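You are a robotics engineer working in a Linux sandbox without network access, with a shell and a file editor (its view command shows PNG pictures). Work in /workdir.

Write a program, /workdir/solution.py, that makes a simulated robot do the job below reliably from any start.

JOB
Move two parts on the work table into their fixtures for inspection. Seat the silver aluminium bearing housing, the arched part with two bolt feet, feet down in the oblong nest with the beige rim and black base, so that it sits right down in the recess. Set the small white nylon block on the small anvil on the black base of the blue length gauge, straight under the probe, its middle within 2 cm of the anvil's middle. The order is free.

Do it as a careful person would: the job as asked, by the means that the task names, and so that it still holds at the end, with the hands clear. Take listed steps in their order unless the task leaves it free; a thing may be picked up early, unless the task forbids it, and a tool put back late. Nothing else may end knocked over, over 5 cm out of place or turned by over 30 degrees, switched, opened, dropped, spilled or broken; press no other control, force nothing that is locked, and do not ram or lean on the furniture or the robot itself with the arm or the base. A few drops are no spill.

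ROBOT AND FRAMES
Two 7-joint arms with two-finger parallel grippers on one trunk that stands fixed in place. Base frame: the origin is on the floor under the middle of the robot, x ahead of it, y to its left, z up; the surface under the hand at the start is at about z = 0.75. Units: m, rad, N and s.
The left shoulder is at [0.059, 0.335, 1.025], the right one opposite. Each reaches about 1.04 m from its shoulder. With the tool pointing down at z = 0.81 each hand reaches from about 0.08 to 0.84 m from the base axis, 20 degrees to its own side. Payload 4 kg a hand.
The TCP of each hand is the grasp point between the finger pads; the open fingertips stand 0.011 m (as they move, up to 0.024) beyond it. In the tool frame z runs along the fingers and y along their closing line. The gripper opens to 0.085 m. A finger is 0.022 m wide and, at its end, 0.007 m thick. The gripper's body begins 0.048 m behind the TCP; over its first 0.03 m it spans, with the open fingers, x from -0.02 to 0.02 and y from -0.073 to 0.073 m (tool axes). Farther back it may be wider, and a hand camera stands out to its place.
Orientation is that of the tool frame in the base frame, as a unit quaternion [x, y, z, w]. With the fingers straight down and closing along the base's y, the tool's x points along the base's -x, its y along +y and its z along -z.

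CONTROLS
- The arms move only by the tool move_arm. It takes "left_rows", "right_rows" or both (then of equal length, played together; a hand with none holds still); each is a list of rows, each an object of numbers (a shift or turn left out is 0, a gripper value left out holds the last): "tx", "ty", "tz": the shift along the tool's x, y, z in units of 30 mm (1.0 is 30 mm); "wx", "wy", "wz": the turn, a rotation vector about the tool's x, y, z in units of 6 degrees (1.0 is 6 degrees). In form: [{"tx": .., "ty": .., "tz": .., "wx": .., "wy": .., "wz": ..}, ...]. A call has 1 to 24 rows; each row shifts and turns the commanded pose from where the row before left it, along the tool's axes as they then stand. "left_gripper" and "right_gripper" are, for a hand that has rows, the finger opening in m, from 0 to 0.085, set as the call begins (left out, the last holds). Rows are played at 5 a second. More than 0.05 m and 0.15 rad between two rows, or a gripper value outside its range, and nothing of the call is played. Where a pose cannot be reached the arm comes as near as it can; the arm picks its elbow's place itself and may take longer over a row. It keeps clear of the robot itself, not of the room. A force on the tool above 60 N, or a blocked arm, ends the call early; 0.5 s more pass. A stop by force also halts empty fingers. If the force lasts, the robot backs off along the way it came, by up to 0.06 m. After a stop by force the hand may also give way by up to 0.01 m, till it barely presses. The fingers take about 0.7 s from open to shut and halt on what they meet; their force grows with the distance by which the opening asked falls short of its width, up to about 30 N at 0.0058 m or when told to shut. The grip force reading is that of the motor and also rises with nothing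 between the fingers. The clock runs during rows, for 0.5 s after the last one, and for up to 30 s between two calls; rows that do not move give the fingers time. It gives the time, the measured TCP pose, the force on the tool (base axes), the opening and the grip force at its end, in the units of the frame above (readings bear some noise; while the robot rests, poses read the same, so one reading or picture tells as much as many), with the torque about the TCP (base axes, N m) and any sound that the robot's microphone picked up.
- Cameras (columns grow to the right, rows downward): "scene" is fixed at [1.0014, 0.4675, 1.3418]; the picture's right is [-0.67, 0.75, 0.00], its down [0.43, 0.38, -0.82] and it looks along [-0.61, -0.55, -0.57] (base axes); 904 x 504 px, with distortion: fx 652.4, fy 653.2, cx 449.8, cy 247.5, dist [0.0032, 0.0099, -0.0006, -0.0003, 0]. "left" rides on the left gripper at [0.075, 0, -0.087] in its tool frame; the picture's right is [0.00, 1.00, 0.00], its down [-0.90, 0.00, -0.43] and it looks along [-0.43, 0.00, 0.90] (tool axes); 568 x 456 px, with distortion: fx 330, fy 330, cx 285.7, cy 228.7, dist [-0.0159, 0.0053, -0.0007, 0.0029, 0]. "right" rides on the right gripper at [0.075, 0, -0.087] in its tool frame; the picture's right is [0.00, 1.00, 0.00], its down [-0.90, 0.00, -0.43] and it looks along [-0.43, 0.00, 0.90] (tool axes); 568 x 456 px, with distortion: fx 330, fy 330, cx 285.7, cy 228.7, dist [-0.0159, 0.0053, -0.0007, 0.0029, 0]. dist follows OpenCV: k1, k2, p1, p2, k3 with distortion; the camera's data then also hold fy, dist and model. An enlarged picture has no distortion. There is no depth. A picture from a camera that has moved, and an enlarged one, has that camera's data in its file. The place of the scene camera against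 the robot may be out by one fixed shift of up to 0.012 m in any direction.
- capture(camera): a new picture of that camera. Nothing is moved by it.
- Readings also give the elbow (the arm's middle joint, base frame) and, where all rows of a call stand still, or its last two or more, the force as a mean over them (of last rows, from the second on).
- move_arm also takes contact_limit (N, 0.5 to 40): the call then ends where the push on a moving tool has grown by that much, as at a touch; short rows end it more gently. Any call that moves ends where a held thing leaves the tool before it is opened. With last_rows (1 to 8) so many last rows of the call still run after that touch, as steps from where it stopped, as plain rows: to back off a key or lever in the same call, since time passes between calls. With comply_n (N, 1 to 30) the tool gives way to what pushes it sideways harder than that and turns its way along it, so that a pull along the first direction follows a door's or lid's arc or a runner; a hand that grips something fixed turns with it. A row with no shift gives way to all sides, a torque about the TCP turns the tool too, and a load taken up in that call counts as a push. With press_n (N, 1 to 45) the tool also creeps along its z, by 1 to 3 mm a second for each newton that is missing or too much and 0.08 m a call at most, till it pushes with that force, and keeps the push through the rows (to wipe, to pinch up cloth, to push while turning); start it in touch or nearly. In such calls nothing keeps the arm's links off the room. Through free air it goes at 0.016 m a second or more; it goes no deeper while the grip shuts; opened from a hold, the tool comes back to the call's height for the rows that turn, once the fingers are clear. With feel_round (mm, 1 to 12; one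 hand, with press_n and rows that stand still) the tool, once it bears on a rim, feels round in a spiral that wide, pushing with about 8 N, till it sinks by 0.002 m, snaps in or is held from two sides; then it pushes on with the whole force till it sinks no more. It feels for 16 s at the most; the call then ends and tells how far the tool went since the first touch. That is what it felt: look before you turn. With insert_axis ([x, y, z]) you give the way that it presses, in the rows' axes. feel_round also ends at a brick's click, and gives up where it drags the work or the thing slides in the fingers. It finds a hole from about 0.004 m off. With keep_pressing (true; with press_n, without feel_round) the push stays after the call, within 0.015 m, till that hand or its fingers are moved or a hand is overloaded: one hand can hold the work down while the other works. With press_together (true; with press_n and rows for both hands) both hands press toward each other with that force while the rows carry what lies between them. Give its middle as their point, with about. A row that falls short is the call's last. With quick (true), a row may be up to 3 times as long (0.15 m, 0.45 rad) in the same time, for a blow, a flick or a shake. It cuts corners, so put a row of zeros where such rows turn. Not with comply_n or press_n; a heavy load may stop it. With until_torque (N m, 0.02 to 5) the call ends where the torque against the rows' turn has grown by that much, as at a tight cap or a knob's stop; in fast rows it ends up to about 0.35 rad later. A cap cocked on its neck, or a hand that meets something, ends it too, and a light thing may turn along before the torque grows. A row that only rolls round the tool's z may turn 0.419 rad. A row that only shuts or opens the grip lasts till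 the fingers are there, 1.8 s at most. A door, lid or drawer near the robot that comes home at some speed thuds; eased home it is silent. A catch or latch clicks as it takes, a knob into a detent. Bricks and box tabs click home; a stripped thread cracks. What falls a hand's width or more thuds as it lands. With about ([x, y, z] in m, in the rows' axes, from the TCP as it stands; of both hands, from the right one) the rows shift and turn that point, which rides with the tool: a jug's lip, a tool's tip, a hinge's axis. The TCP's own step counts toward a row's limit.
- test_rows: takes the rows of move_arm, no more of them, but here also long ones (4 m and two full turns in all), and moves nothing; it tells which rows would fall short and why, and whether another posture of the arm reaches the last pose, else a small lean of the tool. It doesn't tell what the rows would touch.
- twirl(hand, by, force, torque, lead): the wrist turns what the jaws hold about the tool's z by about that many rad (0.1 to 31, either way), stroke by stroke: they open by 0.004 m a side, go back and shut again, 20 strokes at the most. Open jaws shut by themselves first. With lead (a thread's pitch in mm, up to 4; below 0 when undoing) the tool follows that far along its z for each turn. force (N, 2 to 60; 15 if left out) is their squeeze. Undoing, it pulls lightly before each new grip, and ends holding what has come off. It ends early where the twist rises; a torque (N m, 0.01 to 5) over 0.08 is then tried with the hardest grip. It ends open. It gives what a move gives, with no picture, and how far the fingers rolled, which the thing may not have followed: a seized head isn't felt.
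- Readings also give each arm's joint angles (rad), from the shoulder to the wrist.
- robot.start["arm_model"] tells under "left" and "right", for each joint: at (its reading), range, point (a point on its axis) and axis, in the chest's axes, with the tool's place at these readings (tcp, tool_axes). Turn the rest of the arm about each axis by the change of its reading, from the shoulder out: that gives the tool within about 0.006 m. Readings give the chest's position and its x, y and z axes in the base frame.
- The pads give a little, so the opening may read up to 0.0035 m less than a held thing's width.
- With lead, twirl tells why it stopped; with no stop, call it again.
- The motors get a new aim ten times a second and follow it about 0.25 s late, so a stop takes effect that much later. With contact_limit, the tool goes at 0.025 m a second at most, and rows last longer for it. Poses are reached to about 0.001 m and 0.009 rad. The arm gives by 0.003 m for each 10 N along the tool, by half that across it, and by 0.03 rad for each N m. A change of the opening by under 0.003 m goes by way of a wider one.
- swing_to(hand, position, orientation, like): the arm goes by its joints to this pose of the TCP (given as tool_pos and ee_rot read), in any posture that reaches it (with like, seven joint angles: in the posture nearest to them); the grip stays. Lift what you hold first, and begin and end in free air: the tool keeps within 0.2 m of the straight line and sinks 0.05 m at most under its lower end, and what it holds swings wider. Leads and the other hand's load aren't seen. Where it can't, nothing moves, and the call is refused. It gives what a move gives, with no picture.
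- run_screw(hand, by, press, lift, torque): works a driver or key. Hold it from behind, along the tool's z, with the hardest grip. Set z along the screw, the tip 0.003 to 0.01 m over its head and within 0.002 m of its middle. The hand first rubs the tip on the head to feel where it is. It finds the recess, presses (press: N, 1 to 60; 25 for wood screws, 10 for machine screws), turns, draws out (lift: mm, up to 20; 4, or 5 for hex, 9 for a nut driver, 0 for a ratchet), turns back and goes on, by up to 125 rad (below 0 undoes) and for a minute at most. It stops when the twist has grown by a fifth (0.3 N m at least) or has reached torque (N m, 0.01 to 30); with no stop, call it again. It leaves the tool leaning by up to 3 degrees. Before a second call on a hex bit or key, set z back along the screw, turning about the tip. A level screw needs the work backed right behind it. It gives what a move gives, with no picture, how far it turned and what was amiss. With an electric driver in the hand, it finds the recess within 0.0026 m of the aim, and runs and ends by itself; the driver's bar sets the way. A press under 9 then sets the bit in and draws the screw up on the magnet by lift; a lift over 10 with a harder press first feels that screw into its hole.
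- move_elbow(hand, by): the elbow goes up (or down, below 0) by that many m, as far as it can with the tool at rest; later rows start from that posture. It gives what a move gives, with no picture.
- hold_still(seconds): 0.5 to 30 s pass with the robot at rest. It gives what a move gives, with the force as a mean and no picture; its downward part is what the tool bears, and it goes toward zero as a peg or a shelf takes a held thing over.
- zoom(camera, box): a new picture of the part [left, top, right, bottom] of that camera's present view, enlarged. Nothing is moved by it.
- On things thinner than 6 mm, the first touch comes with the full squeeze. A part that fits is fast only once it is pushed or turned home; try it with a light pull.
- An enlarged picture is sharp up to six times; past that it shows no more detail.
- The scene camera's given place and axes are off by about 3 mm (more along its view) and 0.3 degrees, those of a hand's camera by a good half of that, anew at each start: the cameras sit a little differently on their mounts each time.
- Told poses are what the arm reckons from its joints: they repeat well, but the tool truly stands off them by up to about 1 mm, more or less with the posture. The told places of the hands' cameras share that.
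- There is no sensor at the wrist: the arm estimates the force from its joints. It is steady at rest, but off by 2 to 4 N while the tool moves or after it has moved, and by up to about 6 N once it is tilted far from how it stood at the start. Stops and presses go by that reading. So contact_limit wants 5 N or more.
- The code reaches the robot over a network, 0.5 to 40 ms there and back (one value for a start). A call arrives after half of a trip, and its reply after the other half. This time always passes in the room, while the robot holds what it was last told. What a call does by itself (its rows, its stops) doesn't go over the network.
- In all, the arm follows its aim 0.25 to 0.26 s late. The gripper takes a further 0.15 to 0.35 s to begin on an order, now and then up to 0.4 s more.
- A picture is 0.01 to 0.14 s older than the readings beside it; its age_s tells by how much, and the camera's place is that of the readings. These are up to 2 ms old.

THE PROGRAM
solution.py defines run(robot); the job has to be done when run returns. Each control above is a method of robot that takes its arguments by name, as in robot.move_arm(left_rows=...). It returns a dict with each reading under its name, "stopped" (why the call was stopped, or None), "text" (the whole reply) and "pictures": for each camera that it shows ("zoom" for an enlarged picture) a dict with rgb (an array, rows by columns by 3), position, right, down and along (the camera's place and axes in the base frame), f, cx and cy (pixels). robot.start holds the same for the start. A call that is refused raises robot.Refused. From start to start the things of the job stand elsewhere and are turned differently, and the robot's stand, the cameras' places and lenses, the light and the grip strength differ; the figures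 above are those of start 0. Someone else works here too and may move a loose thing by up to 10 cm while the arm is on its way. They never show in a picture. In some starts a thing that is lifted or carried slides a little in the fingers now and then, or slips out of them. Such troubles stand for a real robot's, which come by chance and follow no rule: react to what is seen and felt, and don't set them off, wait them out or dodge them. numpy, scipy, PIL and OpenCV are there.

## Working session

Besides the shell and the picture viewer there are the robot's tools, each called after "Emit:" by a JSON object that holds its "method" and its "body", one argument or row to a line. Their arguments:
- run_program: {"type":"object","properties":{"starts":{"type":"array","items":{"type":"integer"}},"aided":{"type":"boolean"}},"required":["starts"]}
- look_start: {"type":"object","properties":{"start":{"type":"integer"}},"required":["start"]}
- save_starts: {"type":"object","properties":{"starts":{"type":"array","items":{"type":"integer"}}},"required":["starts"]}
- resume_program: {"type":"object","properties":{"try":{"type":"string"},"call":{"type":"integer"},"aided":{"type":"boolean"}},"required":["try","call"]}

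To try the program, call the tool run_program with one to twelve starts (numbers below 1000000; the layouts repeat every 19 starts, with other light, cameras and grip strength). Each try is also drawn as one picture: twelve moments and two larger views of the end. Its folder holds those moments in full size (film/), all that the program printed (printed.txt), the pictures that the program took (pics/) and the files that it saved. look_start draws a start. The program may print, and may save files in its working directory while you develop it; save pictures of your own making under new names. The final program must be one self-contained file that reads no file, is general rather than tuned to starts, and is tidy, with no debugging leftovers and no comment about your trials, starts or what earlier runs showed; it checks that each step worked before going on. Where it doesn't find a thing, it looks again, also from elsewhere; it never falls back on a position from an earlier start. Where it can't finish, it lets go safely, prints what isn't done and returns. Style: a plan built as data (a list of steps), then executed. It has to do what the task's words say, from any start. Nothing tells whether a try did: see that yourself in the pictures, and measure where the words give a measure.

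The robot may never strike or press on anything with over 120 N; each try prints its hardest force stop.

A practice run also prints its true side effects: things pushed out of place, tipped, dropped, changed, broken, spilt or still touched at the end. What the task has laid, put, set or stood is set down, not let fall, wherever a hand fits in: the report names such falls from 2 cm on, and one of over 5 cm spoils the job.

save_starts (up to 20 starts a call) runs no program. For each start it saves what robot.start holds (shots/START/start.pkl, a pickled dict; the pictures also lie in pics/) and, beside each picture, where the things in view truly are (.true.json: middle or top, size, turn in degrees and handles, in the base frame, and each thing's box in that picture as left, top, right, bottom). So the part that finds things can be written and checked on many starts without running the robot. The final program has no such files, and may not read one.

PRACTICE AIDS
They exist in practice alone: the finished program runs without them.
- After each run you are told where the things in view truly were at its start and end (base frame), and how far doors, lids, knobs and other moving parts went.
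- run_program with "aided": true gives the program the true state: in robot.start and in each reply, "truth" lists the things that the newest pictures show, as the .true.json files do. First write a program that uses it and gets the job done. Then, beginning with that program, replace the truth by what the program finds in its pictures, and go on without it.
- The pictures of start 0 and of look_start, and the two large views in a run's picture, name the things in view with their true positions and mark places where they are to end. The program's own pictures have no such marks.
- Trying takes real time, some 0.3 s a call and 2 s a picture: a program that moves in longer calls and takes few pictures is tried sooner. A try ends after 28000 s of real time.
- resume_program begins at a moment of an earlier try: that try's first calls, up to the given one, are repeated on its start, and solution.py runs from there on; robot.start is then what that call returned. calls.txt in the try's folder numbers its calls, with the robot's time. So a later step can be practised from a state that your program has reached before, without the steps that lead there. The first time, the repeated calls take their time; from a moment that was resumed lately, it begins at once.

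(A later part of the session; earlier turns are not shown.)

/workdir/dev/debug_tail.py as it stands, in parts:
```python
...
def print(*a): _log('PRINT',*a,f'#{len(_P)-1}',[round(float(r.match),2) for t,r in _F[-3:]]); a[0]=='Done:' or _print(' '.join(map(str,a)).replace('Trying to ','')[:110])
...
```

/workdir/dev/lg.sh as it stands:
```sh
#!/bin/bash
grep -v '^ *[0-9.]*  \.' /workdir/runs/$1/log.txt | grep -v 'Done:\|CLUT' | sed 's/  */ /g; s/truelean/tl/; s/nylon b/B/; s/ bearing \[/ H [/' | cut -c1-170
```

Emit:
{"method": "run_program", "body": {
  "starts": [2,5,6,7,8,10,12,13,14,15,17,18],
  "aided": true
}}

```text
start 2: the program ran to its end; ended at 143 s after 102 calls; force stops 0; side effects: none; picture: runs/010_start2/film.png
truly, at the start (base frame, m): aluminium bearing housing middle [0.515, 0.031, 0.775], turned 79.0 degrees; housing nest top [0.58, -0.12, 0.762], turned -90.0 degrees; housing nest middle [0.58, -0.12, 0.761], turned -90.0 degrees; white nylon block middle [0.922, 0.072, 0.758], turned 77.0 degrees; gauge anvil top [0.65, -0.285, 0.785], turned -90.0 degrees; gauge probe middle [0.65, -0.285, 0.975], slid to 0.0 (shut 0.0, open 0.11); green wheel button middle [0.565, -0.445, 0.814], slid to -0.0 (shut 0.0, open 0.004); white measure button middle [0.556, -0.32, 0.776], slid to -0.0 (shut 0.0, open 0.004); red stop button middle [0.565, -0.5, 0.814], slid to -0.0 (shut 0.0, open 0.004); rusty spigot middle [0.68, 0.088, 0.765], turned -90.0 degrees; blue cycle button middle [0.565, -0.555, 0.814], slid to -0.0 (shut 0.0, open 0.004); steel spigot middle [0.722, 0.363, 0.783], turned -90.0 degrees; yellow reset button middle [0.624, -0.555, 0.814], slid to -0.0 (shut 0.0, open 0.004); hatch switch middle [0.565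, -0.625, 0.822], turned to 0.0 degrees (shut 0.0, open 90.0); steel spigot middle [0.722, 0.435, 0.783], turned -90.0 degrees; steel spigot middle [0.67, -0.122, 0.765], turned -90.0 degrees
truly, at the end (base frame, m): aluminium bearing housing middle [0.58, -0.12, 0.787], turned 90.0 degrees; housing nest top [0.58, -0.12, 0.762], turned -90.0 degrees; housing nest middle [0.58, -0.12, 0.761], turned -90.0 degrees; white nylon block middle [0.651, -0.285, 0.793], turned 49.0 degrees; gauge anvil top [0.65, -0.285, 0.785], turned -90.0 degrees; green wheel button middle [0.565, -0.445, 0.814], slid to -0.0 (shut 0.0, open 0.004); red stop button middle [0.565, -0.5, 0.814], slid to -0.0 (shut 0.0, open 0.004); rusty spigot middle [0.68, 0.088, 0.765], turned -90.0 degrees; blue cycle button middle [0.565, -0.555, 0.814], slid to -0.0 (shut 0.0, open 0.004); gauge probe middle [0.65, -0.285, 0.975], slid to 0.0 (shut 0.0, open 0.11); hatch switch middle [0.565, -0.625, 0.822], turned to 0.0 degrees (shut 0.0, open 90.0); white measure button middle [0.556, -0.32, 0.776], slid to -0.0 (shut 0.0, open 0.004); yellow reset button middle [0.624, -0.555, 0.814], slid to -0.0 (shut 0.0, open 0.004); steel spigot middle [0.67, -0.122, 0.765], turned -90.0 degrees; chuck switch middle [0.565, -0.705, 0.822], turned to 0.0 degrees (shut 0.0, open 90.0); steel spigot middle [0.722, 0.363, 0.783], turned -90.0 degrees
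truly, parts that move: gauge probe slides from 0 (shut) to 110 (open) mm: 0 at the start, 0 to 0 on the way, 0 at the end; green wheel button slides from 0 (shut) to 4 (open) mm: -0 at the start, -0 to -0 on the way, -0 at the end; white measure button slides from 0 (shut) to 4 (open) mm: -0 at the start, -0 to -0 on the way, -0 at the end; red stop button slides from 0 (shut) to 4 (open) mm: -0 at the start, -0 to -0 on the way, -0 at the end; blue cycle button slides from 0 (shut) to 4 (open) mm: -0 at the start, -0 to -0 on the way, -0 at the end; yellow reset button slides from 0 (shut) to 4 (open) mm: -0 at the start, -0 to -0 on the way, -0 at the end; hatch switch turns from 0 (shut) to 90 (open) degrees: 0 at the start, 0 to 0 on the way, 0 at the end; chuck switch turns from 0 (shut) to 90 (open) degrees: 0 at the start, 0 to 0 on the way, 0 at the end
set the nylon block on the anvil: stopped in row 17 (left hand): the held thing left the tool; the commanded p
seat the bearing housing in the nest: the fingers don't hold the bearing housing by its sides

start 5: the program ran to its end; ended at 122 s after 74 calls; force stops 0; side effects: none; picture: runs/010_start5/film.png
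truly, at the start (base frame, m): aluminium bearing housing middle [0.664, 0.183, 0.775], turned -79.0 degrees; housing nest top [0.68, -0.02, 0.762], turned -90.0 degrees; housing nest middle [0.68, -0.02, 0.761], turned -90.0 degrees; white nylon block middle [0.91, -0.011, 0.758], turned 110.0 degrees; gauge anvil top [0.75, -0.185, 0.785], turned -90.0 degrees; gauge probe middle [0.75, -0.185, 0.975], slid to 0.0 (shut 0.0, open 0.11); white measure button middle [0.656, -0.22, 0.776], slid to -0.0 (shut 0.0, open 0.004); green wheel button middle [0.665, -0.345, 0.814], slid to -0.0 (shut 0.0, open 0.004); second table drawer middle [0.47, 0.173, 0.63], slid to 0.0 (shut 0.0, open 0.34); steel spigot middle [0.816, 0.14, 0.765], turned -90.0 degrees; rusty spigot middle [0.826, 0.35, 0.765], turned -90.0 degrees; blue cycle button middle [0.665, -0.455, 0.814], slid to -0.0 (shut 0.0, open 0.004)
truly, at the end (base frame, m): aluminium bearing housing middle [0.68, -0.02, 0.787], turned -90.0 degrees; housing nest top [0.68, -0.02, 0.762], turned -90.0 degrees; housing nest middle [0.68, -0.02, 0.761], turned -90.0 degrees; white nylon block middle [0.751, -0.185, 0.793], turned 58.0 degrees; gauge anvil top [0.75, -0.185, 0.785], turned -90.0 degrees; gauge probe middle [0.75, -0.185, 0.975], slid to 0.0 (shut 0.0, open 0.11); hatch switch middle [0.665, -0.525, 0.822], turned to 0.0 degrees (shut 0.0, open 90.0); steel spigot middle [0.816, 0.14, 0.765], turned -90.0 degrees; green wheel button middle [0.665, -0.345, 0.814], slid to -0.0 (shut 0.0, open 0.004)
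truly, parts that move: gauge probe slides from 0 (shut) to 110 (open) mm: 0 at the start, 0 to 0 on the way, 0 at the end; white measure button slides from 0 (shut) to 4 (open) mm: -0 at the start, -0 to -0 on the way, -0 at the end; green wheel button slides from 0 (shut) to 4 (open) mm: -0 at the start, -0 to -0 on the way, -0 at the end; second table drawer slides from 0 (shut) to 340 (open) mm: 0 at the start, 0 to 0 on the way, 0 at the end; blue cycle button slides from 0 (shut) to 4 (open) mm: -0 at the start, -0 to -0 on the way, -0 at the end; hatch switch turns from 0 (shut) to 90 (open) degrees: 0 at the start, 0 to 0 on the way, 0 at the end; red stop button slides from 0 (shut) to 4 (open) mm: -0 at the start, -0 to -0 on the way, -0 at the end; yellow reset button slides from 0 (shut) to 4 (open) mm: -0 at the start, -0 to -0 on the way, -0 at the end

start 6: the program ran to its end; ended at 110 s after 80 calls; force stops 0; side effects: none; picture: runs/010_start6/film.png
truly, at the start (base frame, m): aluminium bearing housing middle [0.628, 0.171, 0.775], turned -14.0 degrees; housing nest top [0.58, -0.12, 0.762], turned -90.0 degrees; housing nest middle [0.58, -0.12, 0.761], turned -90.0 degrees; white nylon block middle [0.714, -0.014, 0.758], turned 113.0 degrees; gauge anvil top [0.65, -0.285, 0.785], turned -90.0 degrees; gauge probe middle [0.65, -0.285, 0.975], slid to 0.0 (shut 0.0, open 0.11); white measure button middle [0.556, -0.32, 0.776], slid to -0.0 (shut 0.0, open 0.004); green wheel button middle [0.565, -0.445, 0.814], slid to -0.0 (shut 0.0, open 0.004); red stop button middle [0.565, -0.5, 0.814], slid to -0.0 (shut 0.0, open 0.004); steel spigot middle [0.565, 0.04, 0.765], turned -90.0 degrees; rusty spigot middle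 [0.575, 0.25, 0.765], turned -90.0 degrees; blue cycle button middle [0.565, -0.555, 0.814], slid to -0.0 (shut 0.0, open 0.004); yellow reset button middle [0.624, -0.555, 0.814], slid to -0.0 (shut 0.0, open 0.004); hatch switch middle [0.565, -0.625, 0.822], turned to 0.0 degrees (shut 0.0, open 90.0)
truly, at the end (base frame, m): aluminium bearing housing middle [0.58, -0.12, 0.787], turned -90.0 degrees; housing nest top [0.58, -0.12, 0.762], turned -90.0 degrees; housing nest middle [0.58, -0.12, 0.761], turned -90.0 degrees; white nylon block middle [0.651, -0.286, 0.793], turned 138.0 degrees; gauge anvil top [0.65, -0.285, 0.785], turned -90.0 degrees; steel spigot middle [0.565, 0.04, 0.765], turned -90.0 degrees; green wheel button middle [0.565, -0.445, 0.814], slid to -0.0 (shut 0.0, open 0.004); red stop button middle [0.565, -0.5, 0.814], slid to -0.0 (shut 0.0, open 0.004); blue cycle button middle [0.565, -0.555, 0.814], slid to -0.0 (shut 0.0, open 0.004); rusty spigot middle [0.575, 0.25, 0.765], turned -90.0 degrees; gauge probe middle [0.65, -0.285, 0.975], slid to 0.0 (shut 0.0, open 0.11); hatch switch middle [0.565, -0.625, 0.822], turned to 0.0 degrees (shut 0.0, open 90.0); white measure button middle [0.556, -0.32, 0.776], slid to -0.0 (shut 0.0, open 0.004); yellow reset button middle [0.624, -0.555, 0.814], slid to -0.0 (shut 0.0, open 0.004); chuck switch middle [0.565, -0.705, 0.822], turned to 0.0 degrees (shut 0.0, open 90.0)
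truly, parts that move: gauge probe slides from 0 (shut) to 110 (open) mm: 0 at the start, 0 to 0 on the way, 0 at the end; white measure button slides from 0 (shut) to 4 (open) mm: -0 at the start, -0 to -0 on the way, -0 at the end; green wheel button slides from 0 (shut) to 4 (open) mm: -0 at the start, -0 to -0 on the way, -0 at the end; red stop button slides from 0 (shut) to 4 (open) mm: -0 at the start, -0 to -0 on the way, -0 at the end; blue cycle button slides from 0 (shut) to 4 (open) mm: -0 at the start, -0 to -0 on the way, -0 at the end; yellow reset button slides from 0 (shut) to 4 (open) mm: -0 at the start, -0 to -0 on the way, -0 at the end; hatch switch turns from 0 (shut) to 90 (open) degrees: 0 at the start, 0 to 0 on the way, 0 at the end; main switch turns from 0 (shut) to 90 (open) degrees: 90 at the start, 90 to 90 on the way, 90 at the end
seat the bearing housing in the nest: the bearing housing is no longer where it was

start 7: the program ran to its end; ended at 109 s after 76 calls; force stops 0; side effects: none; picture: runs/010_start7/film.png
truly, at the start (base frame, m): aluminium bearing housing middle [0.602, 0.161, 0.775], turned -169.0 degrees; housing nest top [0.63, -0.12, 0.762], turned -90.0 degrees; housing nest middle [0.63, -0.12, 0.761], turned -90.0 degrees; white nylon block middle [0.829, -0.12, 0.758], turned -39.0 degrees; gauge anvil top [0.7, -0.285, 0.785], turned -90.0 degrees; gauge probe middle [0.7, -0.285, 0.975], slid to 0.0 (shut 0.0, open 0.11); white measure button middle [0.606, -0.32, 0.776], slid to -0.0 (shut 0.0, open 0.004); green wheel button middle [0.615, -0.445, 0.814], slid to -0.0 (shut 0.0, open 0.004); red stop button middle [0.615, -0.5, 0.814], slid to -0.0 (shut 0.0, open 0.004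); blue cycle button middle [0.615, -0.555, 0.814], slid to -0.0 (shut 0.0, open 0.004); steel spigot middle [0.72, 0.005, 0.765], turned -90.0 degrees; yellow reset button middle [0.674, -0.555, 0.814], slid to -0.0 (shut 0.0, open 0.004); hatch switch middle [0.615, -0.625, 0.822], turned to 0.0 degrees (shut 0.0, open 90.0); rusty spigot middle [0.73, 0.215, 0.765], turned -90.0 degrees
truly, at the end (base frame, m): aluminium bearing housing middle [0.63, -0.12, 0.787], turned 90.0 degrees; housing nest top [0.63, -0.12, 0.762], turned -90.0 degrees; housing nest middle [0.63, -0.12, 0.761], turned -90.0 degrees; white nylon block middle [0.701, -0.288, 0.793], turned -40.0 degrees; gauge anvil top [0.7, -0.285, 0.785], turned -90.0 degrees; green wheel button middle [0.615, -0.445, 0.814], slid to -0.0 (shut 0.0, open 0.004); steel spigot middle [0.72, 0.005, 0.765], turned -90.0 degrees; red stop button middle [0.615, -0.5, 0.814], slid to -0.0 (shut 0.0, open 0.004); blue cycle button middle [0.615, -0.555, 0.814], slid to -0.0 (shut 0.0, open 0.004); gauge probe middle [0.7, -0.285, 0.975], slid to 0.0 (shut 0.0, open 0.11); hatch switch middle [0.615, -0.625, 0.822], turned to 0.0 degrees (shut 0.0, open 90.0); white measure button middle [0.606, -0.32, 0.776], slid to -0.0 (shut 0.0, open 0.004); yellow reset button middle [0.674, -0.555, 0.814], slid to -0.0 (shut 0.0, open 0.004)
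truly, parts that move: gauge probe slides from 0 (shut) to 110 (open) mm: 0 at the start, 0 to 0 on the way, 0 at the end; white measure button slides from 0 (shut) to 4 (open) mm: -0 at the start, -0 to -0 on the way, -0 at the end; green wheel button slides from 0 (shut) to 4 (open) mm: -0 at the start, -0 to -0 on the way, -0 at the end; red stop button slides from 0 (shut) to 4 (open) mm: -0 at the start, -0 to -0 on the way, -0 at the end; blue cycle button slides from 0 (shut) to 4 (open) mm: -0 at the start, -0 to -0 on the way, -0 at the end; yellow reset button slides from 0 (shut) to 4 (open) mm: -0 at the start, -0 to -0 on the way, -0 at the end; hatch switch turns from 0 (shut) to 90 (open) degrees: 0 at the start, 0 to 0 on the way, 0 at the end; main switch turns from 0 (shut) to 90 (open) degrees: 90 at the start, 90 to 90 on the way, 90 at the end
seat the bearing housing in the nest: the bearing housing is no longer where it was

start 8: the program ran to its end; ended at 125 s after 87 calls; force stops 0; side effects: none; picture: runs/010_start8/film.png
truly, at the start (base frame, m): aluminium bearing housing middle [0.564, 0.109, 0.775], turned -63.0 degrees; housing nest top [0.63, -0.07, 0.762], turned -90.0 degrees; housing nest middle [0.63, -0.07, 0.761], turned -90.0 degrees; white nylon block middle [0.917, -0.003, 0.758], turned -62.0 degrees; gauge anvil top [0.7, -0.235, 0.785], turned -90.0 degrees; gauge probe middle [0.7, -0.235, 0.975], slid to 0.0 (shut 0.0, open 0.11); green wheel button middle [0.615, -0.395, 0.814], slid to -0.0 (shut 0.0, open 0.004); white measure button middle [0.606, -0.27, 0.776], slid to -0.0 (shut 0.0, open 0.004); red stop button middle [0.615, -0.45, 0.814], slid to -0.0 (shut 0.0, open 0.004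); blue cycle button middle [0.615, -0.505, 0.814], slid to -0.0 (shut 0.0, open 0.004); yellow reset button middle [0.674, -0.505, 0.814], slid to -0.0 (shut 0.0, open 0.004); hatch switch middle [0.615, -0.575, 0.822], turned to 0.0 degrees (shut 0.0, open 90.0); steel spigot middle [0.753, 0.09, 0.765], turned -90.0 degrees
truly, at the end (base frame, m): aluminium bearing housing middle [0.63, -0.07, 0.787], turned -90.0 degrees; housing nest top [0.63, -0.07, 0.762], turned -90.0 degrees; housing nest middle [0.63, -0.07, 0.761], turned -90.0 degrees; white nylon block middle [0.703, -0.234, 0.793], turned -36.0 degrees; gauge anvil top [0.7, -0.235, 0.785], turned -90.0 degrees; gauge probe middle [0.7, -0.235, 0.975], slid to 0.0 (shut 0.0, open 0.11); green wheel button middle [0.615, -0.395, 0.814], slid to -0.0 (shut 0.0, open 0.004); blue cycle button middle [0.615, -0.505, 0.814], slid to -0.0 (shut 0.0, open 0.004); steel spigot middle [0.753, 0.09, 0.765], turned -90.0 degrees; hatch switch middle [0.615, -0.575, 0.822], turned to 0.0 degrees (shut 0.0, open 90.0); chuck switch middle [0.615, -0.655, 0.822], turned to 0.0 degrees (shut 0.0, open 90.0); yellow reset button middle [0.674, -0.505, 0.814], slid to -0.0 (shut 0.0, open 0.004); rusty spigot middle [0.763, 0.3, 0.765], turned -90.0 degrees; white measure button middle [0.606, -0.27, 0.776], slid to -0.0 (shut 0.0, open 0.004)
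truly, parts that move: gauge probe slides from 0 (shut) to 110 (open) mm: 0 at the start, 0 to 0 on the way, 0 at the end; green wheel button slides from 0 (shut) to 4 (open) mm: -0 at the start, -0 to -0 on the way, -0 at the end; white measure button slides from 0 (shut) to 4 (open) mm: -0 at the start, -0 to -0 on the way, -0 at the end; red stop button slides from 0 (shut) to 4 (open) mm: -0 at the start, -0 to -0 on the way, -0 at the end; blue cycle button slides from 0 (shut) to 4 (open) mm: -0 at the start, -0 to -0 on the way, -0 at the end; yellow reset button slides from 0 (shut) to 4 (open) mm: -0 at the start, -0 to -0 on the way, -0 at the end; hatch switch turns from 0 (shut) to 90 (open) degrees: 0 at the start, 0 to 0 on the way, 0 at the end; chuck switch turns from 0 (shut) to 90 (open) degrees: 0 at the start, 0 to 0 on the way, 0 at the end
set the nylon block on the anvil: stopped in row 4 (left hand): the held thing left the tool; the commanded po

start 10: the program ran to its end; ended at 186 s after 138 calls; force stops 0; side effects: none; picture: runs/010_start10/film.png
truly, at the start (base frame, m): aluminium bearing housing middle [0.598, 0.155, 0.775], turned 175.0 degrees; housing nest top [0.63, -0.17, 0.762], turned -90.0 degrees; housing nest middle [0.63, -0.17, 0.761], turned -90.0 degrees; white nylon block middle [0.874, 0.09, 0.758], turned 75.0 degrees; gauge anvil top [0.7, -0.335, 0.785], turned -90.0 degrees; gauge probe middle [0.7, -0.335, 0.975], slid to 0.0 (shut 0.0, open 0.11); white measure button middle [0.606, -0.37, 0.776], slid to -0.0 (shut 0.0, open 0.004); green wheel button middle [0.615, -0.495, 0.814], slid to -0.0 (shut 0.0, open 0.004); red stop button middle [0.615, -0.55, 0.814], slid to -0.0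 (shut 0.0, open 0.004); blue cycle button middle [0.615, -0.605, 0.814], slid to -0.0 (shut 0.0, open 0.004); yellow reset button middle [0.674, -0.605, 0.814], slid to -0.0 (shut 0.0, open 0.004); steel spigot middle [0.72, -0.043, 0.765], turned -90.0 degrees; hatch switch middle [0.615, -0.675, 0.822], turned to 0.0 degrees (shut 0.0, open 90.0); main switch middle [0.712, -0.675, 0.821], turned to 90.0 degrees (shut 0.0, open 90.0); rusty spigot middle [0.73, 0.167, 0.765], turned -90.0 degrees
truly, at the end (base frame, m): aluminium bearing housing middle [0.63, -0.17, 0.787], turned 90.0 degrees; housing nest top [0.63, -0.17, 0.762], turned -90.0 degrees; housing nest middle [0.63, -0.17, 0.761], turned -90.0 degrees; white nylon block middle [0.699, -0.336, 0.793], turned 48.0 degrees; gauge anvil top [0.7, -0.335, 0.785], turned -90.0 degrees; rusty spigot middle [0.73, 0.167, 0.765], turned -90.0 degrees; green wheel button middle [0.615, -0.495, 0.814], slid to -0.0 (shut 0.0, open 0.004); gauge probe middle [0.7, -0.335, 0.975], slid to 0.0 (shut 0.0, open 0.11); red stop button middle [0.615, -0.55, 0.814], slid to -0.0 (shut 0.0, open 0.004); steel spigot middle [0.72, -0.043, 0.765], turned -90.0 degrees; white measure button middle [0.606, -0.37, 0.776], slid to -0.0 (shut 0.0, open 0.004); blue cycle button middle [0.615, -0.605, 0.814], slid to -0.0 (shut 0.0, open 0.004); hatch switch middle [0.615, -0.675, 0.822], turned to 0.0 degrees (shut 0.0, open 90.0)
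truly, parts that move: gauge probe slides from 0 (shut) to 110 (open) mm: 0 at the start, 0 to 0 on the way, 0 at the end; white measure button slides from 0 (shut) to 4 (open) mm: -0 at the start, -0 to -0 on the way, -0 at the end; green wheel button slides from 0 (shut) to 4 (open) mm: -0 at the start, -0 to -0 on the way, -0 at the end; red stop button slides from 0 (shut) to 4 (open) mm: -0 at the start, -0 to -0 on the way, -0 at the end; blue cycle button slides from 0 (shut) to 4 (open) mm: -0 at the start, -0 to -0 on the way, -0 at the end; yellow reset button slides from 0 (shut) to 4 (open) mm: -0 at the start, -0 to -0 on the way, -0 at the end; hatch switch turns from 0 (shut) to 90 (open) degrees: 0 at the start, 0 to 0 on the way, 0 at the end; main switch turns from 0 (shut) to 90 (open) degrees: 90 at the start, 90 to 90 on the way, 90 at the end
set the nylon block on the anvil: stopped in row 12 (left hand): the held thing left the tool; the commanded p
seat the bearing housing in the nest: stopped in row 5 (left hand): the held thing left the tool; the commande
seat the bearing housing in the nest: stopped in row 11 (left hand): the held thing left the tool; the command
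seat the bearing housing in the nest: stopped in row 12 (left hand): the held thing left the tool; the command

start 12: the program ran to its end; ended at 107 s after 70 calls; force stops 0; side effects: none; picture: runs/010_start12/film.png
truly, at the start (base frame, m): aluminium bearing housing middle [0.578, 0.3, 0.775], turned 112.0 degrees; housing nest top [0.63, -0.02, 0.762], turned -90.0 degrees; housing nest middle [0.63, -0.02, 0.761], turned -90.0 degrees; white nylon block middle [0.885, 0.221, 0.758], turned 151.0 degrees; gauge anvil top [0.7, -0.185, 0.785], turned -90.0 degrees; gauge probe middle [0.7, -0.185, 0.975], slid to 0.0 (shut 0.0, open 0.11); white measure button middle [0.606, -0.22, 0.776], slid to -0.0 (shut 0.0, open 0.004); green wheel button middle [0.615, -0.345, 0.814], slid to -0.0 (shut 0.0, open 0.004); red stop button middle [0.615, -0.4, 0.814], slid to -0.0 (shut 0.0, open 0.004); rusty spigot middle [0.73, 0.297, 0.765], turned -90.0 degrees; blue cycle button middle [0.615, -0.455, 0.814], slid to -0.0 (shut 0.0, open 0.004); steel spigot middle [0.72, 0.087, 0.765], turned -90.0 degrees; yellow reset button middle [0.674, -0.455, 0.814], slid to -0.0 (shut 0.0, open 0.004); hatch switch middle [0.615, -0.525, 0.822], turned to 0.0 degrees (shut 0.0, open 90.0)
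truly, at the end (base frame, m): aluminium bearing housing middle [0.63, -0.02, 0.787], turned 90.0 degrees; housing nest top [0.63, -0.02, 0.762], turned -90.0 degrees; housing nest middle [0.63, -0.02, 0.761], turned -90.0 degrees; white nylon block middle [0.699, -0.185, 0.793], turned 146.0 degrees; gauge anvil top [0.7, -0.185, 0.785], turned -90.0 degrees; gauge probe middle [0.7, -0.185, 0.975], slid to 0.0 (shut 0.0, open 0.11); steel spigot middle [0.72, 0.087, 0.765], turned -90.0 degrees; blue cycle button middle [0.615, -0.455, 0.814], slid to -0.0 (shut 0.0, open 0.004); hatch switch middle [0.615, -0.525, 0.822], turned to 0.0 degrees (shut 0.0, open 90.0); red stop button middle [0.615, -0.4, 0.814], slid to -0.0 (shut 0.0, open 0.004); green wheel button middle [0.615, -0.345, 0.814], slid to -0.0 (shut 0.0, open 0.004); chuck switch middle [0.615, -0.605, 0.822], turned to 0.0 degrees (shut 0.0, open 90.0); rusty spigot middle [0.73, 0.297, 0.765], turned -90.0 degrees
truly, parts that move: gauge probe slides from 0 (shut) to 110 (open) mm: 0 at the start, 0 to 0 on the way, 0 at the end; white measure button slides from 0 (shut) to 4 (open) mm: -0 at the start, -0 to -0 on the way, -0 at the end; green wheel button slides from 0 (shut) to 4 (open) mm: -0 at the start, -0 to -0 on the way, -0 at the end; red stop button slides from 0 (shut) to 4 (open) mm: -0 at the start, -0 to -0 on the way, -0 at the end; blue cycle button slides from 0 (shut) to 4 (open) mm: -0 at the start, -0 to -0 on the way, -0 at the end; yellow reset button slides from 0 (shut) to 4 (open) mm: -0 at the start, -0 to -0 on the way, -0 at the end; hatch switch turns from 0 (shut) to 90 (open) degrees: 0 at the start, 0 to 0 on the way, 0 at the end; chuck switch turns from 0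 (shut) to 90 (open) degrees: 0 at the start, 0 to 0 on the way, 0 at the end

start 13: the program ran to its end; ended at 109 s after 72 calls; force stops 0; side effects: none; picture: runs/010_start13/film.png
truly, at the start (base frame, m): aluminium bearing housing middle [0.564, 0.25, 0.775], turned 104.0 degrees; housing nest top [0.63, -0.02, 0.762], turned -90.0 degrees; housing nest middle [0.63, -0.02, 0.761], turned -90.0 degrees; white nylon block middle [0.914, 0.136, 0.758], turned 81.0 degrees; gauge anvil top [0.7, -0.185, 0.785], turned -90.0 degrees; gauge probe middle [0.7, -0.185, 0.975], slid to 0.0 (shut 0.0, open 0.11); white measure button middle [0.606, -0.22, 0.776], slid to -0.0 (shut 0.0, open 0.004); green wheel button middle [0.615, -0.345, 0.814], slid to -0.0 (shut 0.0, open 0.004); rusty spigot middle [0.73, 0.298, 0.765], turned -90.0 degrees; steel spigot middle [0.72, 0.088, 0.765], turned -90.0 degrees; red stop button middle [0.615, -0.4, 0.814], slid to -0.0 (shut 0.0, open 0.004); blue cycle button middle [0.615, -0.455, 0.814], slid to -0.0 (shut 0.0, open 0.004)
truly, at the end (base frame, m): aluminium bearing housing middle [0.63, -0.02, 0.787], turned 90.0 degrees; housing nest top [0.63, -0.02, 0.762], turned -90.0 degrees; housing nest middle [0.63, -0.02, 0.761], turned -90.0 degrees; white nylon block middle [0.702, -0.184, 0.793], turned 57.0 degrees; gauge anvil top [0.7, -0.185, 0.785], turned -90.0 degrees; gauge probe middle [0.7, -0.185, 0.975], slid to 0.0 (shut 0.0, open 0.11); steel spigot middle [0.72, 0.088, 0.765], turned -90.0 degrees; blue cycle button middle [0.615, -0.455, 0.814], slid to -0.0 (shut 0.0, open 0.004); hatch switch middle [0.615, -0.525, 0.822], turned to 0.0 degrees (shut 0.0,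 open 90.0); green wheel button middle [0.615, -0.345, 0.814], slid to -0.0 (shut 0.0, open 0.004); chuck switch middle [0.615, -0.605, 0.822], turned to 0.0 degrees (shut 0.0, open 90.0); rusty spigot middle [0.73, 0.298, 0.765], turned -90.0 degrees; yellow reset button middle [0.674, -0.455, 0.814], slid to -0.0 (shut 0.0, open 0.004)
truly, parts that move: gauge probe slides from 0 (shut) to 110 (open) mm: 0 at the start, 0 to 0 on the way, 0 at the end; white measure button slides from 0 (shut) to 4 (open) mm: -0 at the start, -0 to -0 on the way, -0 at the end; green wheel button slides from 0 (shut) to 4 (open) mm: -0 at the start, -0 to -0 on the way, -0 at the end; red stop button slides from 0 (shut) to 4 (open) mm: -0 at the start, -0 to -0 on the way, -0 at the end; blue cycle button slides from 0 (shut) to 4 (open) mm: -0 at the start, -0 to -0 on the way, -0 at the end; hatch switch turns from 0 (shut) to 90 (open) degrees: 0 at the start, 0 to 0 on the way, 0 at the end; chuck switch turns from 0 (shut) to 90 (open) degrees: 0 at the start, 0 to 0 on the way, 0 at the end; yellow reset button slides from 0 (shut) to 4 (open) mm: -0 at the start, -0 to -0 on the way, -0 at the end

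start 14: the program ran to its end; ended at 139 s after 74 calls; force stops 0; side effects: none; picture: runs/010_start14/film.png
truly, at the start (base frame, m): aluminium bearing housing middle [0.682, 0.215, 0.775], turned -173.0 degrees; housing nest top [0.68, -0.07, 0.762], turned -90.0 degrees; housing nest middle [0.68, -0.07, 0.761], turned -90.0 degrees; white nylon block middle [0.771, 0.31, 0.758], turned -177.0 degrees; gauge anvil top [0.75, -0.235, 0.785], turned -90.0 degrees; gauge probe middle [0.75, -0.235, 0.975], slid to 0.0 (shut 0.0, open 0.11); white measure button middle [0.656, -0.27, 0.776], slid to -0.0 (shut 0.0, open 0.004); red stop button middle [0.665, -0.45, 0.814], slid to -0.0 (shut 0.0, open 0.004); rusty spigot middle [0.637, 0.3, 0.765], turned -90.0 degrees; blue cycle button middle [0.665, -0.505, 0.814], slid to -0.0 (shut 0.0, open 0.004); steel spigot middle [0.627, 0.09, 0.765], turned -90.0 degrees; yellow reset button middle [0.724, -0.505, 0.814], slid to -0.0 (shut 0.0, open 0.004); hatch switch middle [0.665, -0.575, 0.822], turned to 0.0 degrees (shut 0.0, open 90.0)
truly, at the end (base frame, m): aluminium bearing housing middle [0.68, -0.07, 0.787], turned 90.0 degrees; housing nest top [0.68, -0.07, 0.762], turned -90.0 degrees; housing nest middle [0.68, -0.07, 0.761], turned -90.0 degrees; white nylon block middle [0.752, -0.237, 0.793], turned 55.0 degrees; gauge anvil top [0.75, -0.235, 0.785], turned -90.0 degrees; steel spigot middle [0.627, 0.09, 0.765], turned -90.0 degrees; rusty spigot middle [0.637, 0.3, 0.765], turned -90.0 degrees; gauge probe middle [0.75, -0.235, 0.975], slid to 0.0 (shut 0.0, open 0.11); blue cycle button middle [0.665, -0.505, 0.814], slid to -0.0 (shut 0.0, open 0.004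); hatch switch middle [0.665, -0.575, 0.822], turned to 0.0 degrees (shut 0.0, open 90.0)
truly, parts that move: gauge probe slides from 0 (shut) to 110 (open) mm: 0 at the start, 0 to 0 on the way, 0 at the end; white measure button slides from 0 (shut) to 4 (open) mm: -0 at the start, -0 to -0 on the way, -0 at the end; red stop button slides from 0 (shut) to 4 (open) mm: -0 at the start, -0 to -0 on the way, -0 at the end; blue cycle button slides from 0 (shut) to 4 (open) mm: -0 at the start, -0 to -0 on the way, -0 at the end; yellow reset button slides from 0 (shut) to 4 (open) mm: -0 at the start, -0 to -0 on the way, -0 at the end; hatch switch turns from 0 (shut) to 90 (open) degrees: 0 at the start, 0 to 0 on the way, 0 at the end; green wheel button slides from 0 (shut) to 4 (open) mm: -0 at the start, -0 to -0 on the way, -0 at the end; second table drawer slides from 0 (shut) to 340 (open) mm: 0 at the start, 0 to 0 on the way, 0 at the end

start 15: the program ran to its end; ended at 122 s after 87 calls; force stops 0; side effects: none; picture: runs/010_start15/film.png
truly, at the start (base frame, m): aluminium bearing housing middle [0.526, 0.109, 0.775], turned 77.0 degrees; housing nest top [0.58, -0.07, 0.762], turned -90.0 degrees; housing nest middle [0.58, -0.07, 0.761], turned -90.0 degrees; white nylon block middle [0.804, -0.053, 0.758], turned 65.0 degrees; gauge anvil top [0.65, -0.235, 0.785], turned -90.0 degrees; gauge probe middle [0.65, -0.235, 0.975], slid to 0.0 (shut 0.0, open 0.11); green wheel button middle [0.565, -0.395, 0.814], slid to -0.0 (shut 0.0, open 0.004); white measure button middle [0.556, -0.27, 0.776], slid to -0.0 (shut 0.0, open 0.004); red stop button middle [0.565, -0.45, 0.814], slid to -0.0 (shut 0.0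, open 0.004); steel spigot middle [0.594, 0.09, 0.765], turned -90.0 degrees; blue cycle button middle [0.565, -0.505, 0.814], slid to -0.0 (shut 0.0, open 0.004); rusty spigot middle [0.604, 0.3, 0.765], turned -90.0 degrees; yellow reset button middle [0.624, -0.505, 0.814], slid to -0.0 (shut 0.0, open 0.004); main switch middle [0.662, -0.575, 0.821], turned to 90.0 degrees (shut 0.0, open 90.0); chuck switch middle [0.565, -0.655, 0.822], turned to 0.0 degrees (shut 0.0, open 90.0); emergency stop button middle [0.662, -0.655, 0.834], slid to 0.0 (shut 0.0, open 0.008)
truly, at the end (base frame, m): aluminium bearing housing middle [0.58, -0.07, 0.787], turned 90.0 degrees; housing nest top [0.58, -0.07, 0.762], turned -90.0 degrees; housing nest middle [0.58, -0.07, 0.761], turned -90.0 degrees; white nylon block middle [0.65, -0.235, 0.793], turned 50.0 degrees; gauge anvil top [0.65, -0.235, 0.785], turned -90.0 degrees; steel spigot middle [0.594, 0.09, 0.765], turned -90.0 degrees; red stop button middle [0.565, -0.45, 0.814], slid to -0.0 (shut 0.0, open 0.004); green wheel button middle [0.565, -0.395, 0.814], slid to -0.0 (shut 0.0, open 0.004); blue cycle button middle [0.565, -0.505, 0.814], slid to -0.0 (shut 0.0, open 0.004); hatch switch middle [0.565, -0.575, 0.822], turned to 0.0 degrees (shut 0.0, open 90.0); gauge probe middle [0.65, -0.235, 0.975], slid to 0.0 (shut 0.0, open 0.11); rusty spigot middle [0.604, 0.3, 0.765], turned -90.0 degrees; yellow reset button middle [0.624, -0.505, 0.814], slid to -0.0 (shut 0.0, open 0.004); chuck switch middle [0.565, -0.655, 0.822], turned to 0.0 degrees (shut 0.0, open 90.0); white measure button middle [0.556, -0.27, 0.776], slid to -0.0 (shut 0.0, open 0.004); main switch middle [0.662, -0.575, 0.821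], turned to 90.0 degrees (shut 0.0, open 90.0)
truly, parts that move: gauge probe slides from 0 (shut) to 110 (open) mm: 0 at the start, 0 to 0 on the way, 0 at the end; green wheel button slides from 0 (shut) to 4 (open) mm: -0 at the start, -0 to -0 on the way, -0 at the end; white measure button slides from 0 (shut) to 4 (open) mm: -0 at the start, -0 to -0 on the way, -0 at the end; red stop button slides from 0 (shut) to 4 (open) mm: -0 at the start, -0 to -0 on the way, -0 at the end; blue cycle button slides from 0 (shut) to 4 (open) mm: -0 at the start, -0 to -0 on the way, -0 at the end; yellow reset button slides from 0 (shut) to 4 (open) mm: -0 at the start, -0 to -0 on the way, -0 at the end; main switch turns from 0 (shut) to 90 (open) degrees: 90 at the start, 90 to 90 on the way, 90 at the end; chuck switch turns from 0 (shut) to 90 (open) degrees: 0 at the start, 0 to 0 on the way, 0 at the end
set the nylon block on the anvil: stopped in row 9 (left hand): the held thing left the tool; the commanded po

start 17: the program ran to its end; ended at 122 s after 75 calls; force stops 0; side effects: none; picture: runs/010_start17/film.png
truly, at the start (base frame, m): aluminium bearing housing middle [0.516, 0.26, 0.775], turned -150.0 degrees; housing nest top [0.58, -0.07, 0.762], turned -90.0 degrees; housing nest middle [0.58, -0.07, 0.761], turned -90.0 degrees; white nylon block middle [0.853, 0.052, 0.758], turned 14.0 degrees; gauge anvil top [0.65, -0.235, 0.785], turned -90.0 degrees; gauge probe middle [0.65, -0.235, 0.975], slid to 0.0 (shut 0.0, open 0.11); white measure button middle [0.556, -0.27, 0.776], slid to -0.0 (shut 0.0, open 0.004); green wheel button middle [0.565, -0.395, 0.814], slid to -0.0 (shut 0.0, open 0.004); rusty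 spigot middle [0.68, 0.232, 0.765], turned -90.0 degrees; red stop button middle [0.565, -0.45, 0.814], slid to -0.0 (shut 0.0, open 0.004); blue cycle button middle [0.565, -0.505, 0.814], slid to -0.0 (shut 0.0, open 0.004); yellow reset button middle [0.624, -0.505, 0.814], slid to -0.0 (shut 0.0, open 0.004); steel spigot middle [0.67, 0.022, 0.765], turned -90.0 degrees; steel spigot middle [0.722, 0.507, 0.783], turned -90.0 degrees; hatch switch middle [0.565, -0.575, 0.822], turned to 0.0 degrees (shut 0.0, open 90.0); main switch middle [0.662, -0.575, 0.821], turned to 90.0 degrees (shut 0.0, open 90.0)
truly, at the end (base frame, m): aluminium bearing housing middle [0.58, -0.07, 0.787], turned 90.0 degrees; housing nest top [0.58, -0.07, 0.762], turned -90.0 degrees; housing nest middle [0.58, -0.07, 0.761], turned -90.0 degrees; white nylon block middle [0.652, -0.234, 0.793], turned -39.0 degrees; gauge anvil top [0.65, -0.235, 0.785], turned -90.0 degrees; red stop button middle [0.565, -0.45, 0.814], slid to -0.0 (shut 0.0, open 0.004); blue cycle button middle [0.565, -0.505, 0.814], slid to -0.0 (shut 0.0, open 0.004); green wheel button middle [0.565, -0.395, 0.814], slid to -0.0 (shut 0.0, open 0.004); steel spigot middle [0.67, 0.022, 0.765], turned -90.0 degrees; gauge probe middle [0.65, -0.235, 0.975], slid to 0.0 (shut 0.0, open 0.11); hatch switch middle [0.565, -0.575, 0.822], turned to 0.0 degrees (shut 0.0, open 90.0); rusty spigot middle [0.68, 0.232, 0.765], turned -90.0 degrees; yellow reset button middle [0.624, -0.505, 0.814], slid to -0.0 (shut 0.0, open 0.004); chuck switch middle [0.565, -0.655, 0.822], turned to 0.0 degrees (shut 0.0, open 90.0); white measure button middle [0.556, -0.27, 0.776], slid to -0.0 (shut 0.0, open 0.004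); main switch middle [0.662, -0.575, 0.821], turned to 90.0 degrees (shut 0.0, open 90.0)
truly, parts that move: gauge probe slides from 0 (shut) to 110 (open) mm: 0 at the start, 0 to 0 on the way, 0 at the end; white measure button slides from 0 (shut) to 4 (open) mm: -0 at the start, -0 to -0 on the way, -0 at the end; green wheel button slides from 0 (shut) to 4 (open) mm: -0 at the start, -0 to -0 on the way, -0 at the end; red stop button slides from 0 (shut) to 4 (open) mm: -0 at the start, -0 to -0 on the way, -0 at the end; blue cycle button slides from 0 (shut) to 4 (open) mm: -0 at the start, -0 to -0 on the way, -0 at the end; yellow reset button slides from 0 (shut) to 4 (open) mm: -0 at the start, -0 to -0 on the way, -0 at the end; hatch switch turns from 0 (shut) to 90 (open) degrees: 0 at the start, 0 to 0 on the way, 0 at the end; main switch turns from 0 (shut) to 90 (open) degrees: 90 at the start, 90 to 90 on the way, 90 at the end

start 18: the program ran to its end; ended at 110 s after 72 calls; force stops 0; side effects: none; picture: runs/010_start18/film.png
truly, at the start (base frame, m): aluminium bearing housing middle [0.55, 0.229, 0.775], turned -177.0 degrees; housing nest top [0.63, -0.02, 0.762], turned -90.0 degrees; housing nest middle [0.63, -0.02, 0.761], turned -90.0 degrees; white nylon block middle [0.97, 0.279, 0.758], turned 72.0 degrees; gauge anvil top [0.7, -0.185, 0.785], turned -90.0 degrees; gauge probe middle [0.7, -0.185, 0.975], slid to 0.0 (shut 0.0, open 0.11); rusty spigot middle [0.621, 0.35, 0.765], turned -90.0 degrees; white measure button middle [0.606, -0.22, 0.776], slid to -0.0 (shut 0.0, open 0.004); steel spigot middle [0.611, 0.14, 0.765], turned -90.0 degrees; red stop button middle [0.615, -0.4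, 0.814], slid to -0.0 (shut 0.0, open 0.004); blue cycle button middle [0.615, -0.455, 0.814], slid to -0.0 (shut 0.0, open 0.004)
truly, at the end (base frame, m): aluminium bearing housing middle [0.63, -0.02, 0.787], turned 90.0 degrees; housing nest top [0.63, -0.02, 0.762], turned -90.0 degrees; housing nest middle [0.63, -0.02, 0.761], turned -90.0 degrees; white nylon block middle [0.703, -0.186, 0.793], turned 57.0 degrees; gauge anvil top [0.7, -0.185, 0.785], turned -90.0 degrees; steel spigot middle [0.611, 0.14, 0.765], turned -90.0 degrees; gauge probe middle [0.7, -0.185, 0.975], slid to 0.0 (shut 0.0, open 0.11); blue cycle button middle [0.615, -0.455, 0.814], slid to -0.0 (shut 0.0, open 0.004); hatch switch middle [0.615, -0.525, 0.822], turned to 0.0 degrees (shut 0.0, open 90.0); green wheel button middle [0.615, -0.345, 0.814], slid to -0.0 (shut 0.0, open 0.004); chuck switch middle [0.615, -0.605, 0.822], turned to 0.0 degrees (shut 0.0, open 90.0); rusty spigot middle [0.621, 0.35, 0.765], turned -90.0 degrees
truly, parts that move: gauge probe slides from 0 (shut) to 110 (open) mm: 0 at the start, 0 to 0 on the way, 0 at the end; white measure button slides from 0 (shut) to 4 (open) mm: -0 at the start, -0 to -0 on the way, -0 at the end; red stop button slides from 0 (shut) to 4 (open) mm: -0 at the start, -0 to -0 on the way, -0 at the end; blue cycle button slides from 0 (shut) to 4 (open) mm: -0 at the start, -0 to -0 on the way, -0 at the end; hatch switch turns from 0 (shut) to 90 (open) degrees: 0 at the start, 0 to 0 on the way, 0 at the end; yellow reset button slides from 0 (shut) to 4 (open) mm: -0 at the start, -0 to -0 on the way, -0 at the end; green wheel button slides from 0 (shut) to 4 (open) mm: -0 at the start, -0 to -0 on the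 way, -0 at the end; chuck switch turns from 0 (shut) to 90 (open) degrees: 0 at the start, 0 to 0 on the way, 0 at the end
```

```bash
cd /workdir && cp src/main.py src/main_v1.py && cat > dev/stat.py <<'E'
import sys,re,glob,numpy as np
for f in sorted(sum([glob.glob(f'/workdir/runs/{a}*/log.txt') for a in sys.argv[1:]],[])):
    n=f.split('/')[-2]; last=0
    for l in open(f):
        w=l.split()
        try: t=float(w[0])
        except: continue
        s=re.sub(' +',' ',l.strip()).replace('truelean','tl')[:165]
        if w[1]=='.':
            if t-last>9: print(n,'SLOW',round(t-last,1),s[:50])
            last=t; continue
        m=re.search(r'(?:top|m) \[([0-9.]+)',l); m=float(m.group(1)) if m else 1
        e=re.search(r'ERR \[(.*?)\]',l); e=np.abs(np.array(e.group(1).split(),float)).max() if e else 0
        if w[1]=='FIND' and (m<.89 or e>4.5 or 'None' in l[:30]) or w[1]=='HOLD' and (m<.76 or e>4.5) or w[1]=='TRACK' and m<.85 or w[1]=='MISS' and m<.88: print(n,s)
        if w[1]=='SPIG':
            a=re.search(r'N m0.*?top \[([0-9.]+).*G m0.*?top \[([0-9.]+)',l)
            if a and min(map(float,a.groups()))<.88 or l.count('array')!=2: print(n,'SPIG',l.count('array'),a and a.groups())
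E
python3 dev/stat.py 009 010
```

```text
009_start0 16.5 FIND #3 nylon b [ 0.645 -0.164 0.763] yaw 84.9 lean 23.3 ERR [1.9 0.5 4.5] tl 0 m0 0.8 n10 top [0.88, 0.8, 0.7]
009_start0 SPIG 4 ('0.91', '0.94')
009_start0 SLOW 13.0 29.5 . block_is_on_anvil/offset_in/locate/travel l
009_start0 52.5 HOLD #9 slid 6.2 lt 19.0 nylon b [ 0.643 -0.167 0.807] yaw 86.3 lean 4.4 ERR [ 0.6 -0.9 5.8] tl 1 m []
009_start1 SLOW 14.3 31.6 . block_is_on_anvil/offset_in/locate/travel l
009_start1 SLOW 17.8 107.0 . seat_in_nest/feel_down l [ 0.63 -0.014 0.8
009_start11 SLOW 13.6 31.1 . block_is_on_anvil/offset_in/locate/travel l
009_start16 SLOW 13.8 30.7 . block_is_on_anvil/offset_in/locate/travel l
009_start3 SLOW 13.6 30.8 . block_is_on_anvil/offset_in/locate/travel l
009_start3 SLOW 17.8 101.3 . seat_in_nest/feel_down l [ 0.681 -0.115 0.
009_start9 17.1 FIND #3 nylon b [ 0.688 -0.169 0.758] yaw 151.4 lean 0.0 ERR [-1.3 1.2 0. ] tl 0 m0 0.87 n5 top [0.87, 0.67, 0.64]
009_start9 SLOW 10.9 28.0 . block_is_on_anvil/offset_in/locate/travel l
010_start10 SLOW 15.9 32.6 . block_is_on_anvil/offset_in/locate/travel l
010_start12 SLOW 18.6 36.1 . block_is_on_anvil/offset_in/locate/travel l
010_start13 SLOW 18.6 36.3 . block_is_on_anvil/offset_in/locate/travel l
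010_start14 17.2 FIND #3 bearing [0.685 0.213 0.775] yaw 7.4 lean 0.0 ERR [ 2.7 -1.9 0. ] tl 0 m0 0.8 n35 top [0.8, 0.79, 0.61]
010_start14 SLOW 33.8 51.0 . block_is_on_anvil/offset_in/locate/travel l
010_start15 17.0 FIND #3 nylon b [ 0.805 -0.055 0.758] yaw 64.6 lean 0.0 ERR [ 0.7 -2.1 0. ] tl 0 m0 0.88 n5 top [0.88, 0.52, 0.51]
010_start15 SPIG 3 ('0.93', '0.98')
010_start15 SLOW 16.8 33.8 . block_is_on_anvil/offset_in/locate/travel l
010_start17 SLOW 16.8 34.7 . block_is_on_anvil/offset_in/locate/travel l
010_start17 SLOW 10.4 75.6 . housing_is_seated/offset_in/locate/untwist 
010_start18 17.0 FIND #3 nylon b [0.975 0.28 0.758] yaw 71.8 lean 0.0 ERR [5.3 1. 0. ] tl 0 m0 0.97 n5 top [0.97, 0.58, 0.54]
010_start18 SLOW 18.0 35.0 . block_is_on_anvil/offset_in/locate/travel l
010_start18 99.6 FIND #26 bearing [ 0.632 -0.02 0.787] yaw -90.4 lean 1.2 ERR [ 2.2 0. -0.2] tl 0 m [0.87]
010_start18 106.8 FIND #30 bearing [ 0.632 -0.02 0.788] yaw 89.7 lean 2.3 ERR [1.7 0.4 1. ] tl 0 m0 0.86 n11 top [0.86, 0.86, 0.85]
010_start2 SPIG 4 ('0.95', '0.95')
010_start2 SLOW 17.1 33.5 . block_is_on_anvil/offset_in/locate/travel l
010_start5 SLOW 17.3 34.8 . block_is_on_anvil/offset_in/locate/travel l
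010_start5 SLOW 9.4 74.6 . housing_is_seated/offset_in/locate/untwist 
010_start6 SLOW 15.5 32.1 . block_is_on_anvil/offset_in/locate/travel l
010_start7 SLOW 16.9 33.3 . block_is_on_anvil/offset_in/locate/travel l
010_start8 16.7 FIND #3 bearing [0.562 0.114 0.775] yaw 117.8 lean 0.0 ERR [-1.6 4.9 0. ] tl 0 m0 0.98 n5 top [0.98, 0.57, 0.54]
010_start8 16.7 FIND #3 nylon b [0.916 0.003 0.758] yaw 117.9 lean 0.0 ERR [-0.9 6.2 0. ] tl 0 m0 0.97 n5 top [0.97, 0.55, 0.54]
010_start8 SLOW 17.3 34.0 . block_is_on_anvil/offset_in/locate/travel l
010_start8 79.8 FIND #18 nylon b [ 0.703 -0.229 0.792] yaw 144.2 lean 1.5 ERR [-0.4 5. -0.7] tl 0 m [0.93]
010_start8 119.0 FIND #33 nylon b [ 0.703 -0.229 0.793] yaw 144.2 lean 1.4 ERR [-0.4 4.9 -0.4] tl 0 m [0.93]
```

```bash
cd /workdir && dev/lg.sh 010_start2 | sed -n '24,48p'; grep -c feel_down runs/0{09,10}*/log.txt | tr '\n' ' ' | sed 's/runs\///g; s/\/log.txt//g'; grep -l untwist runs/0{09,10}*/log.txt
```

```text
 93.5 TRACK #23 [ 0. 0. -0.] m [0.95]
 95.4 HOLD #24 slid 1.1 lt 29.9 H [0.514 0.032 0.774] yaw 79.4 lean 0.2 ERR [-0.9 1.4 -0.9] tl 0 m [0.94]
 97.0 PRINT Trying to seat the bearing housing in the nest: the fingers don't hold the bearing housing by its sides #24 []
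 106.4 FIND #26 H [0.515 0.027 0.775] yaw 80.5 lean 0.0 ERR [-1.4 -0.6 0. ] tl 0 m [0.98]
 106.4 OFFSET [148.1 64.1 0.5] 0.0 m [0.98]
 109.8 TRACK #27 [ 0.7 2. -0. ] m [0.96]
 112.6 TRACK #28 [-0.1 0.2 -0. ] m [0.96]
 114.4 HOLD #29 slid 1.3 lt 29.7 H [0.514 0.03 0.774] yaw 80.4 lean 0.2 ERR [-0.7 1.9 -1.3] tl 0 m [0.96]
 116.0 HOLD #30 slid 0.6 lt 29.7 H [0.514 0.03 0.819] yaw 80.4 lean 0.3 ERR [-1.1 1.5 -1.1] tl 0 m [0.96]
 116.0 MISS [-64.25 150.05 31.75 -9.45 0.29] m []
 119.2 HOLD #31 slid 1.3 lt 30.1 H [ 0.58 -0.12 0.821] yaw 89.8 lean 0.5 ERR [-0.9 1.4 0.1] tl 0 m [0.93]
 119.2 HOLD #32 slid 0.5 lt 30.7 H [ 0.58 -0.12 0.821] yaw 89.9 lean 0.9 ERR [-1.1 1.2 -0.3] tl 0 m [0.93]
 119.2 MISS [ 0.55 -1.28 34.57 0.11 -0.83] m [0.93]
 123.4 HOLD #33 slid 1.2 lt 30.2 H [ 0.579 -0.12 0.798] yaw 90.1 lean 0.6 ERR [-0.6 1.4 -1.8] tl 1 m [0.93]
 123.4 MISS [-0.16 -0.81 12.03 0.28 0.44] m [0.94]
 127.4 HOLD #34 slid 1.3 lt 30.4 H [ 0.579 -0.119 0.786] yaw 89.9 lean 0.2 ERR [-0.8 1. -0.8] tl 0 m [0.96]
 127.4 MISS [ 0.07 -0.17 -0.12 0.15 0.14] m [0.94]
 134.2 FIND #36 H [ 0.579 -0.121 0.787] yaw 89.9 lean 1.4 ERR [-1.3 -0.6 0.1] tl 0 m [0.91]
 134.2 OFFSET [-0.6 0. 12.7] 1.4 m [0.99]
 137.7 FIND #38 B [ 0.649 -0.285 0.793] yaw 48.4 lean 1.0 ERR [-1.7 -0.3 -0.2] tl 0 m [0.95]
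 137.7 OFFSET [ 0.2 0.7 34.5] 1.0 m [0.78]
 141.2 FIND #40 H [ 0.579 -0.121 0.786] yaw 90.1 lean 1.2 ERR [-1.2 -1.1 -1.1] tl 0 m [0.94]
 141.2 OFFSET [-0.1 -0.2 11.5] 1.2 m [0.99]
009_start0:1 009_start1:1 009_start11:0 009_start16:0 009_start3:1 009_start9:1 010_start10:1 010_start12:0 010_start13:1 010_start14:1 010_start15:0 010_start17:1 010_start18:1 010_start2:0 010_start5:1 010_start6:0 010_start7:0 010_start8:1 runs/010_start14/log.txt
runs/010_start17/log.txt
runs/010_start5/log.txt
```

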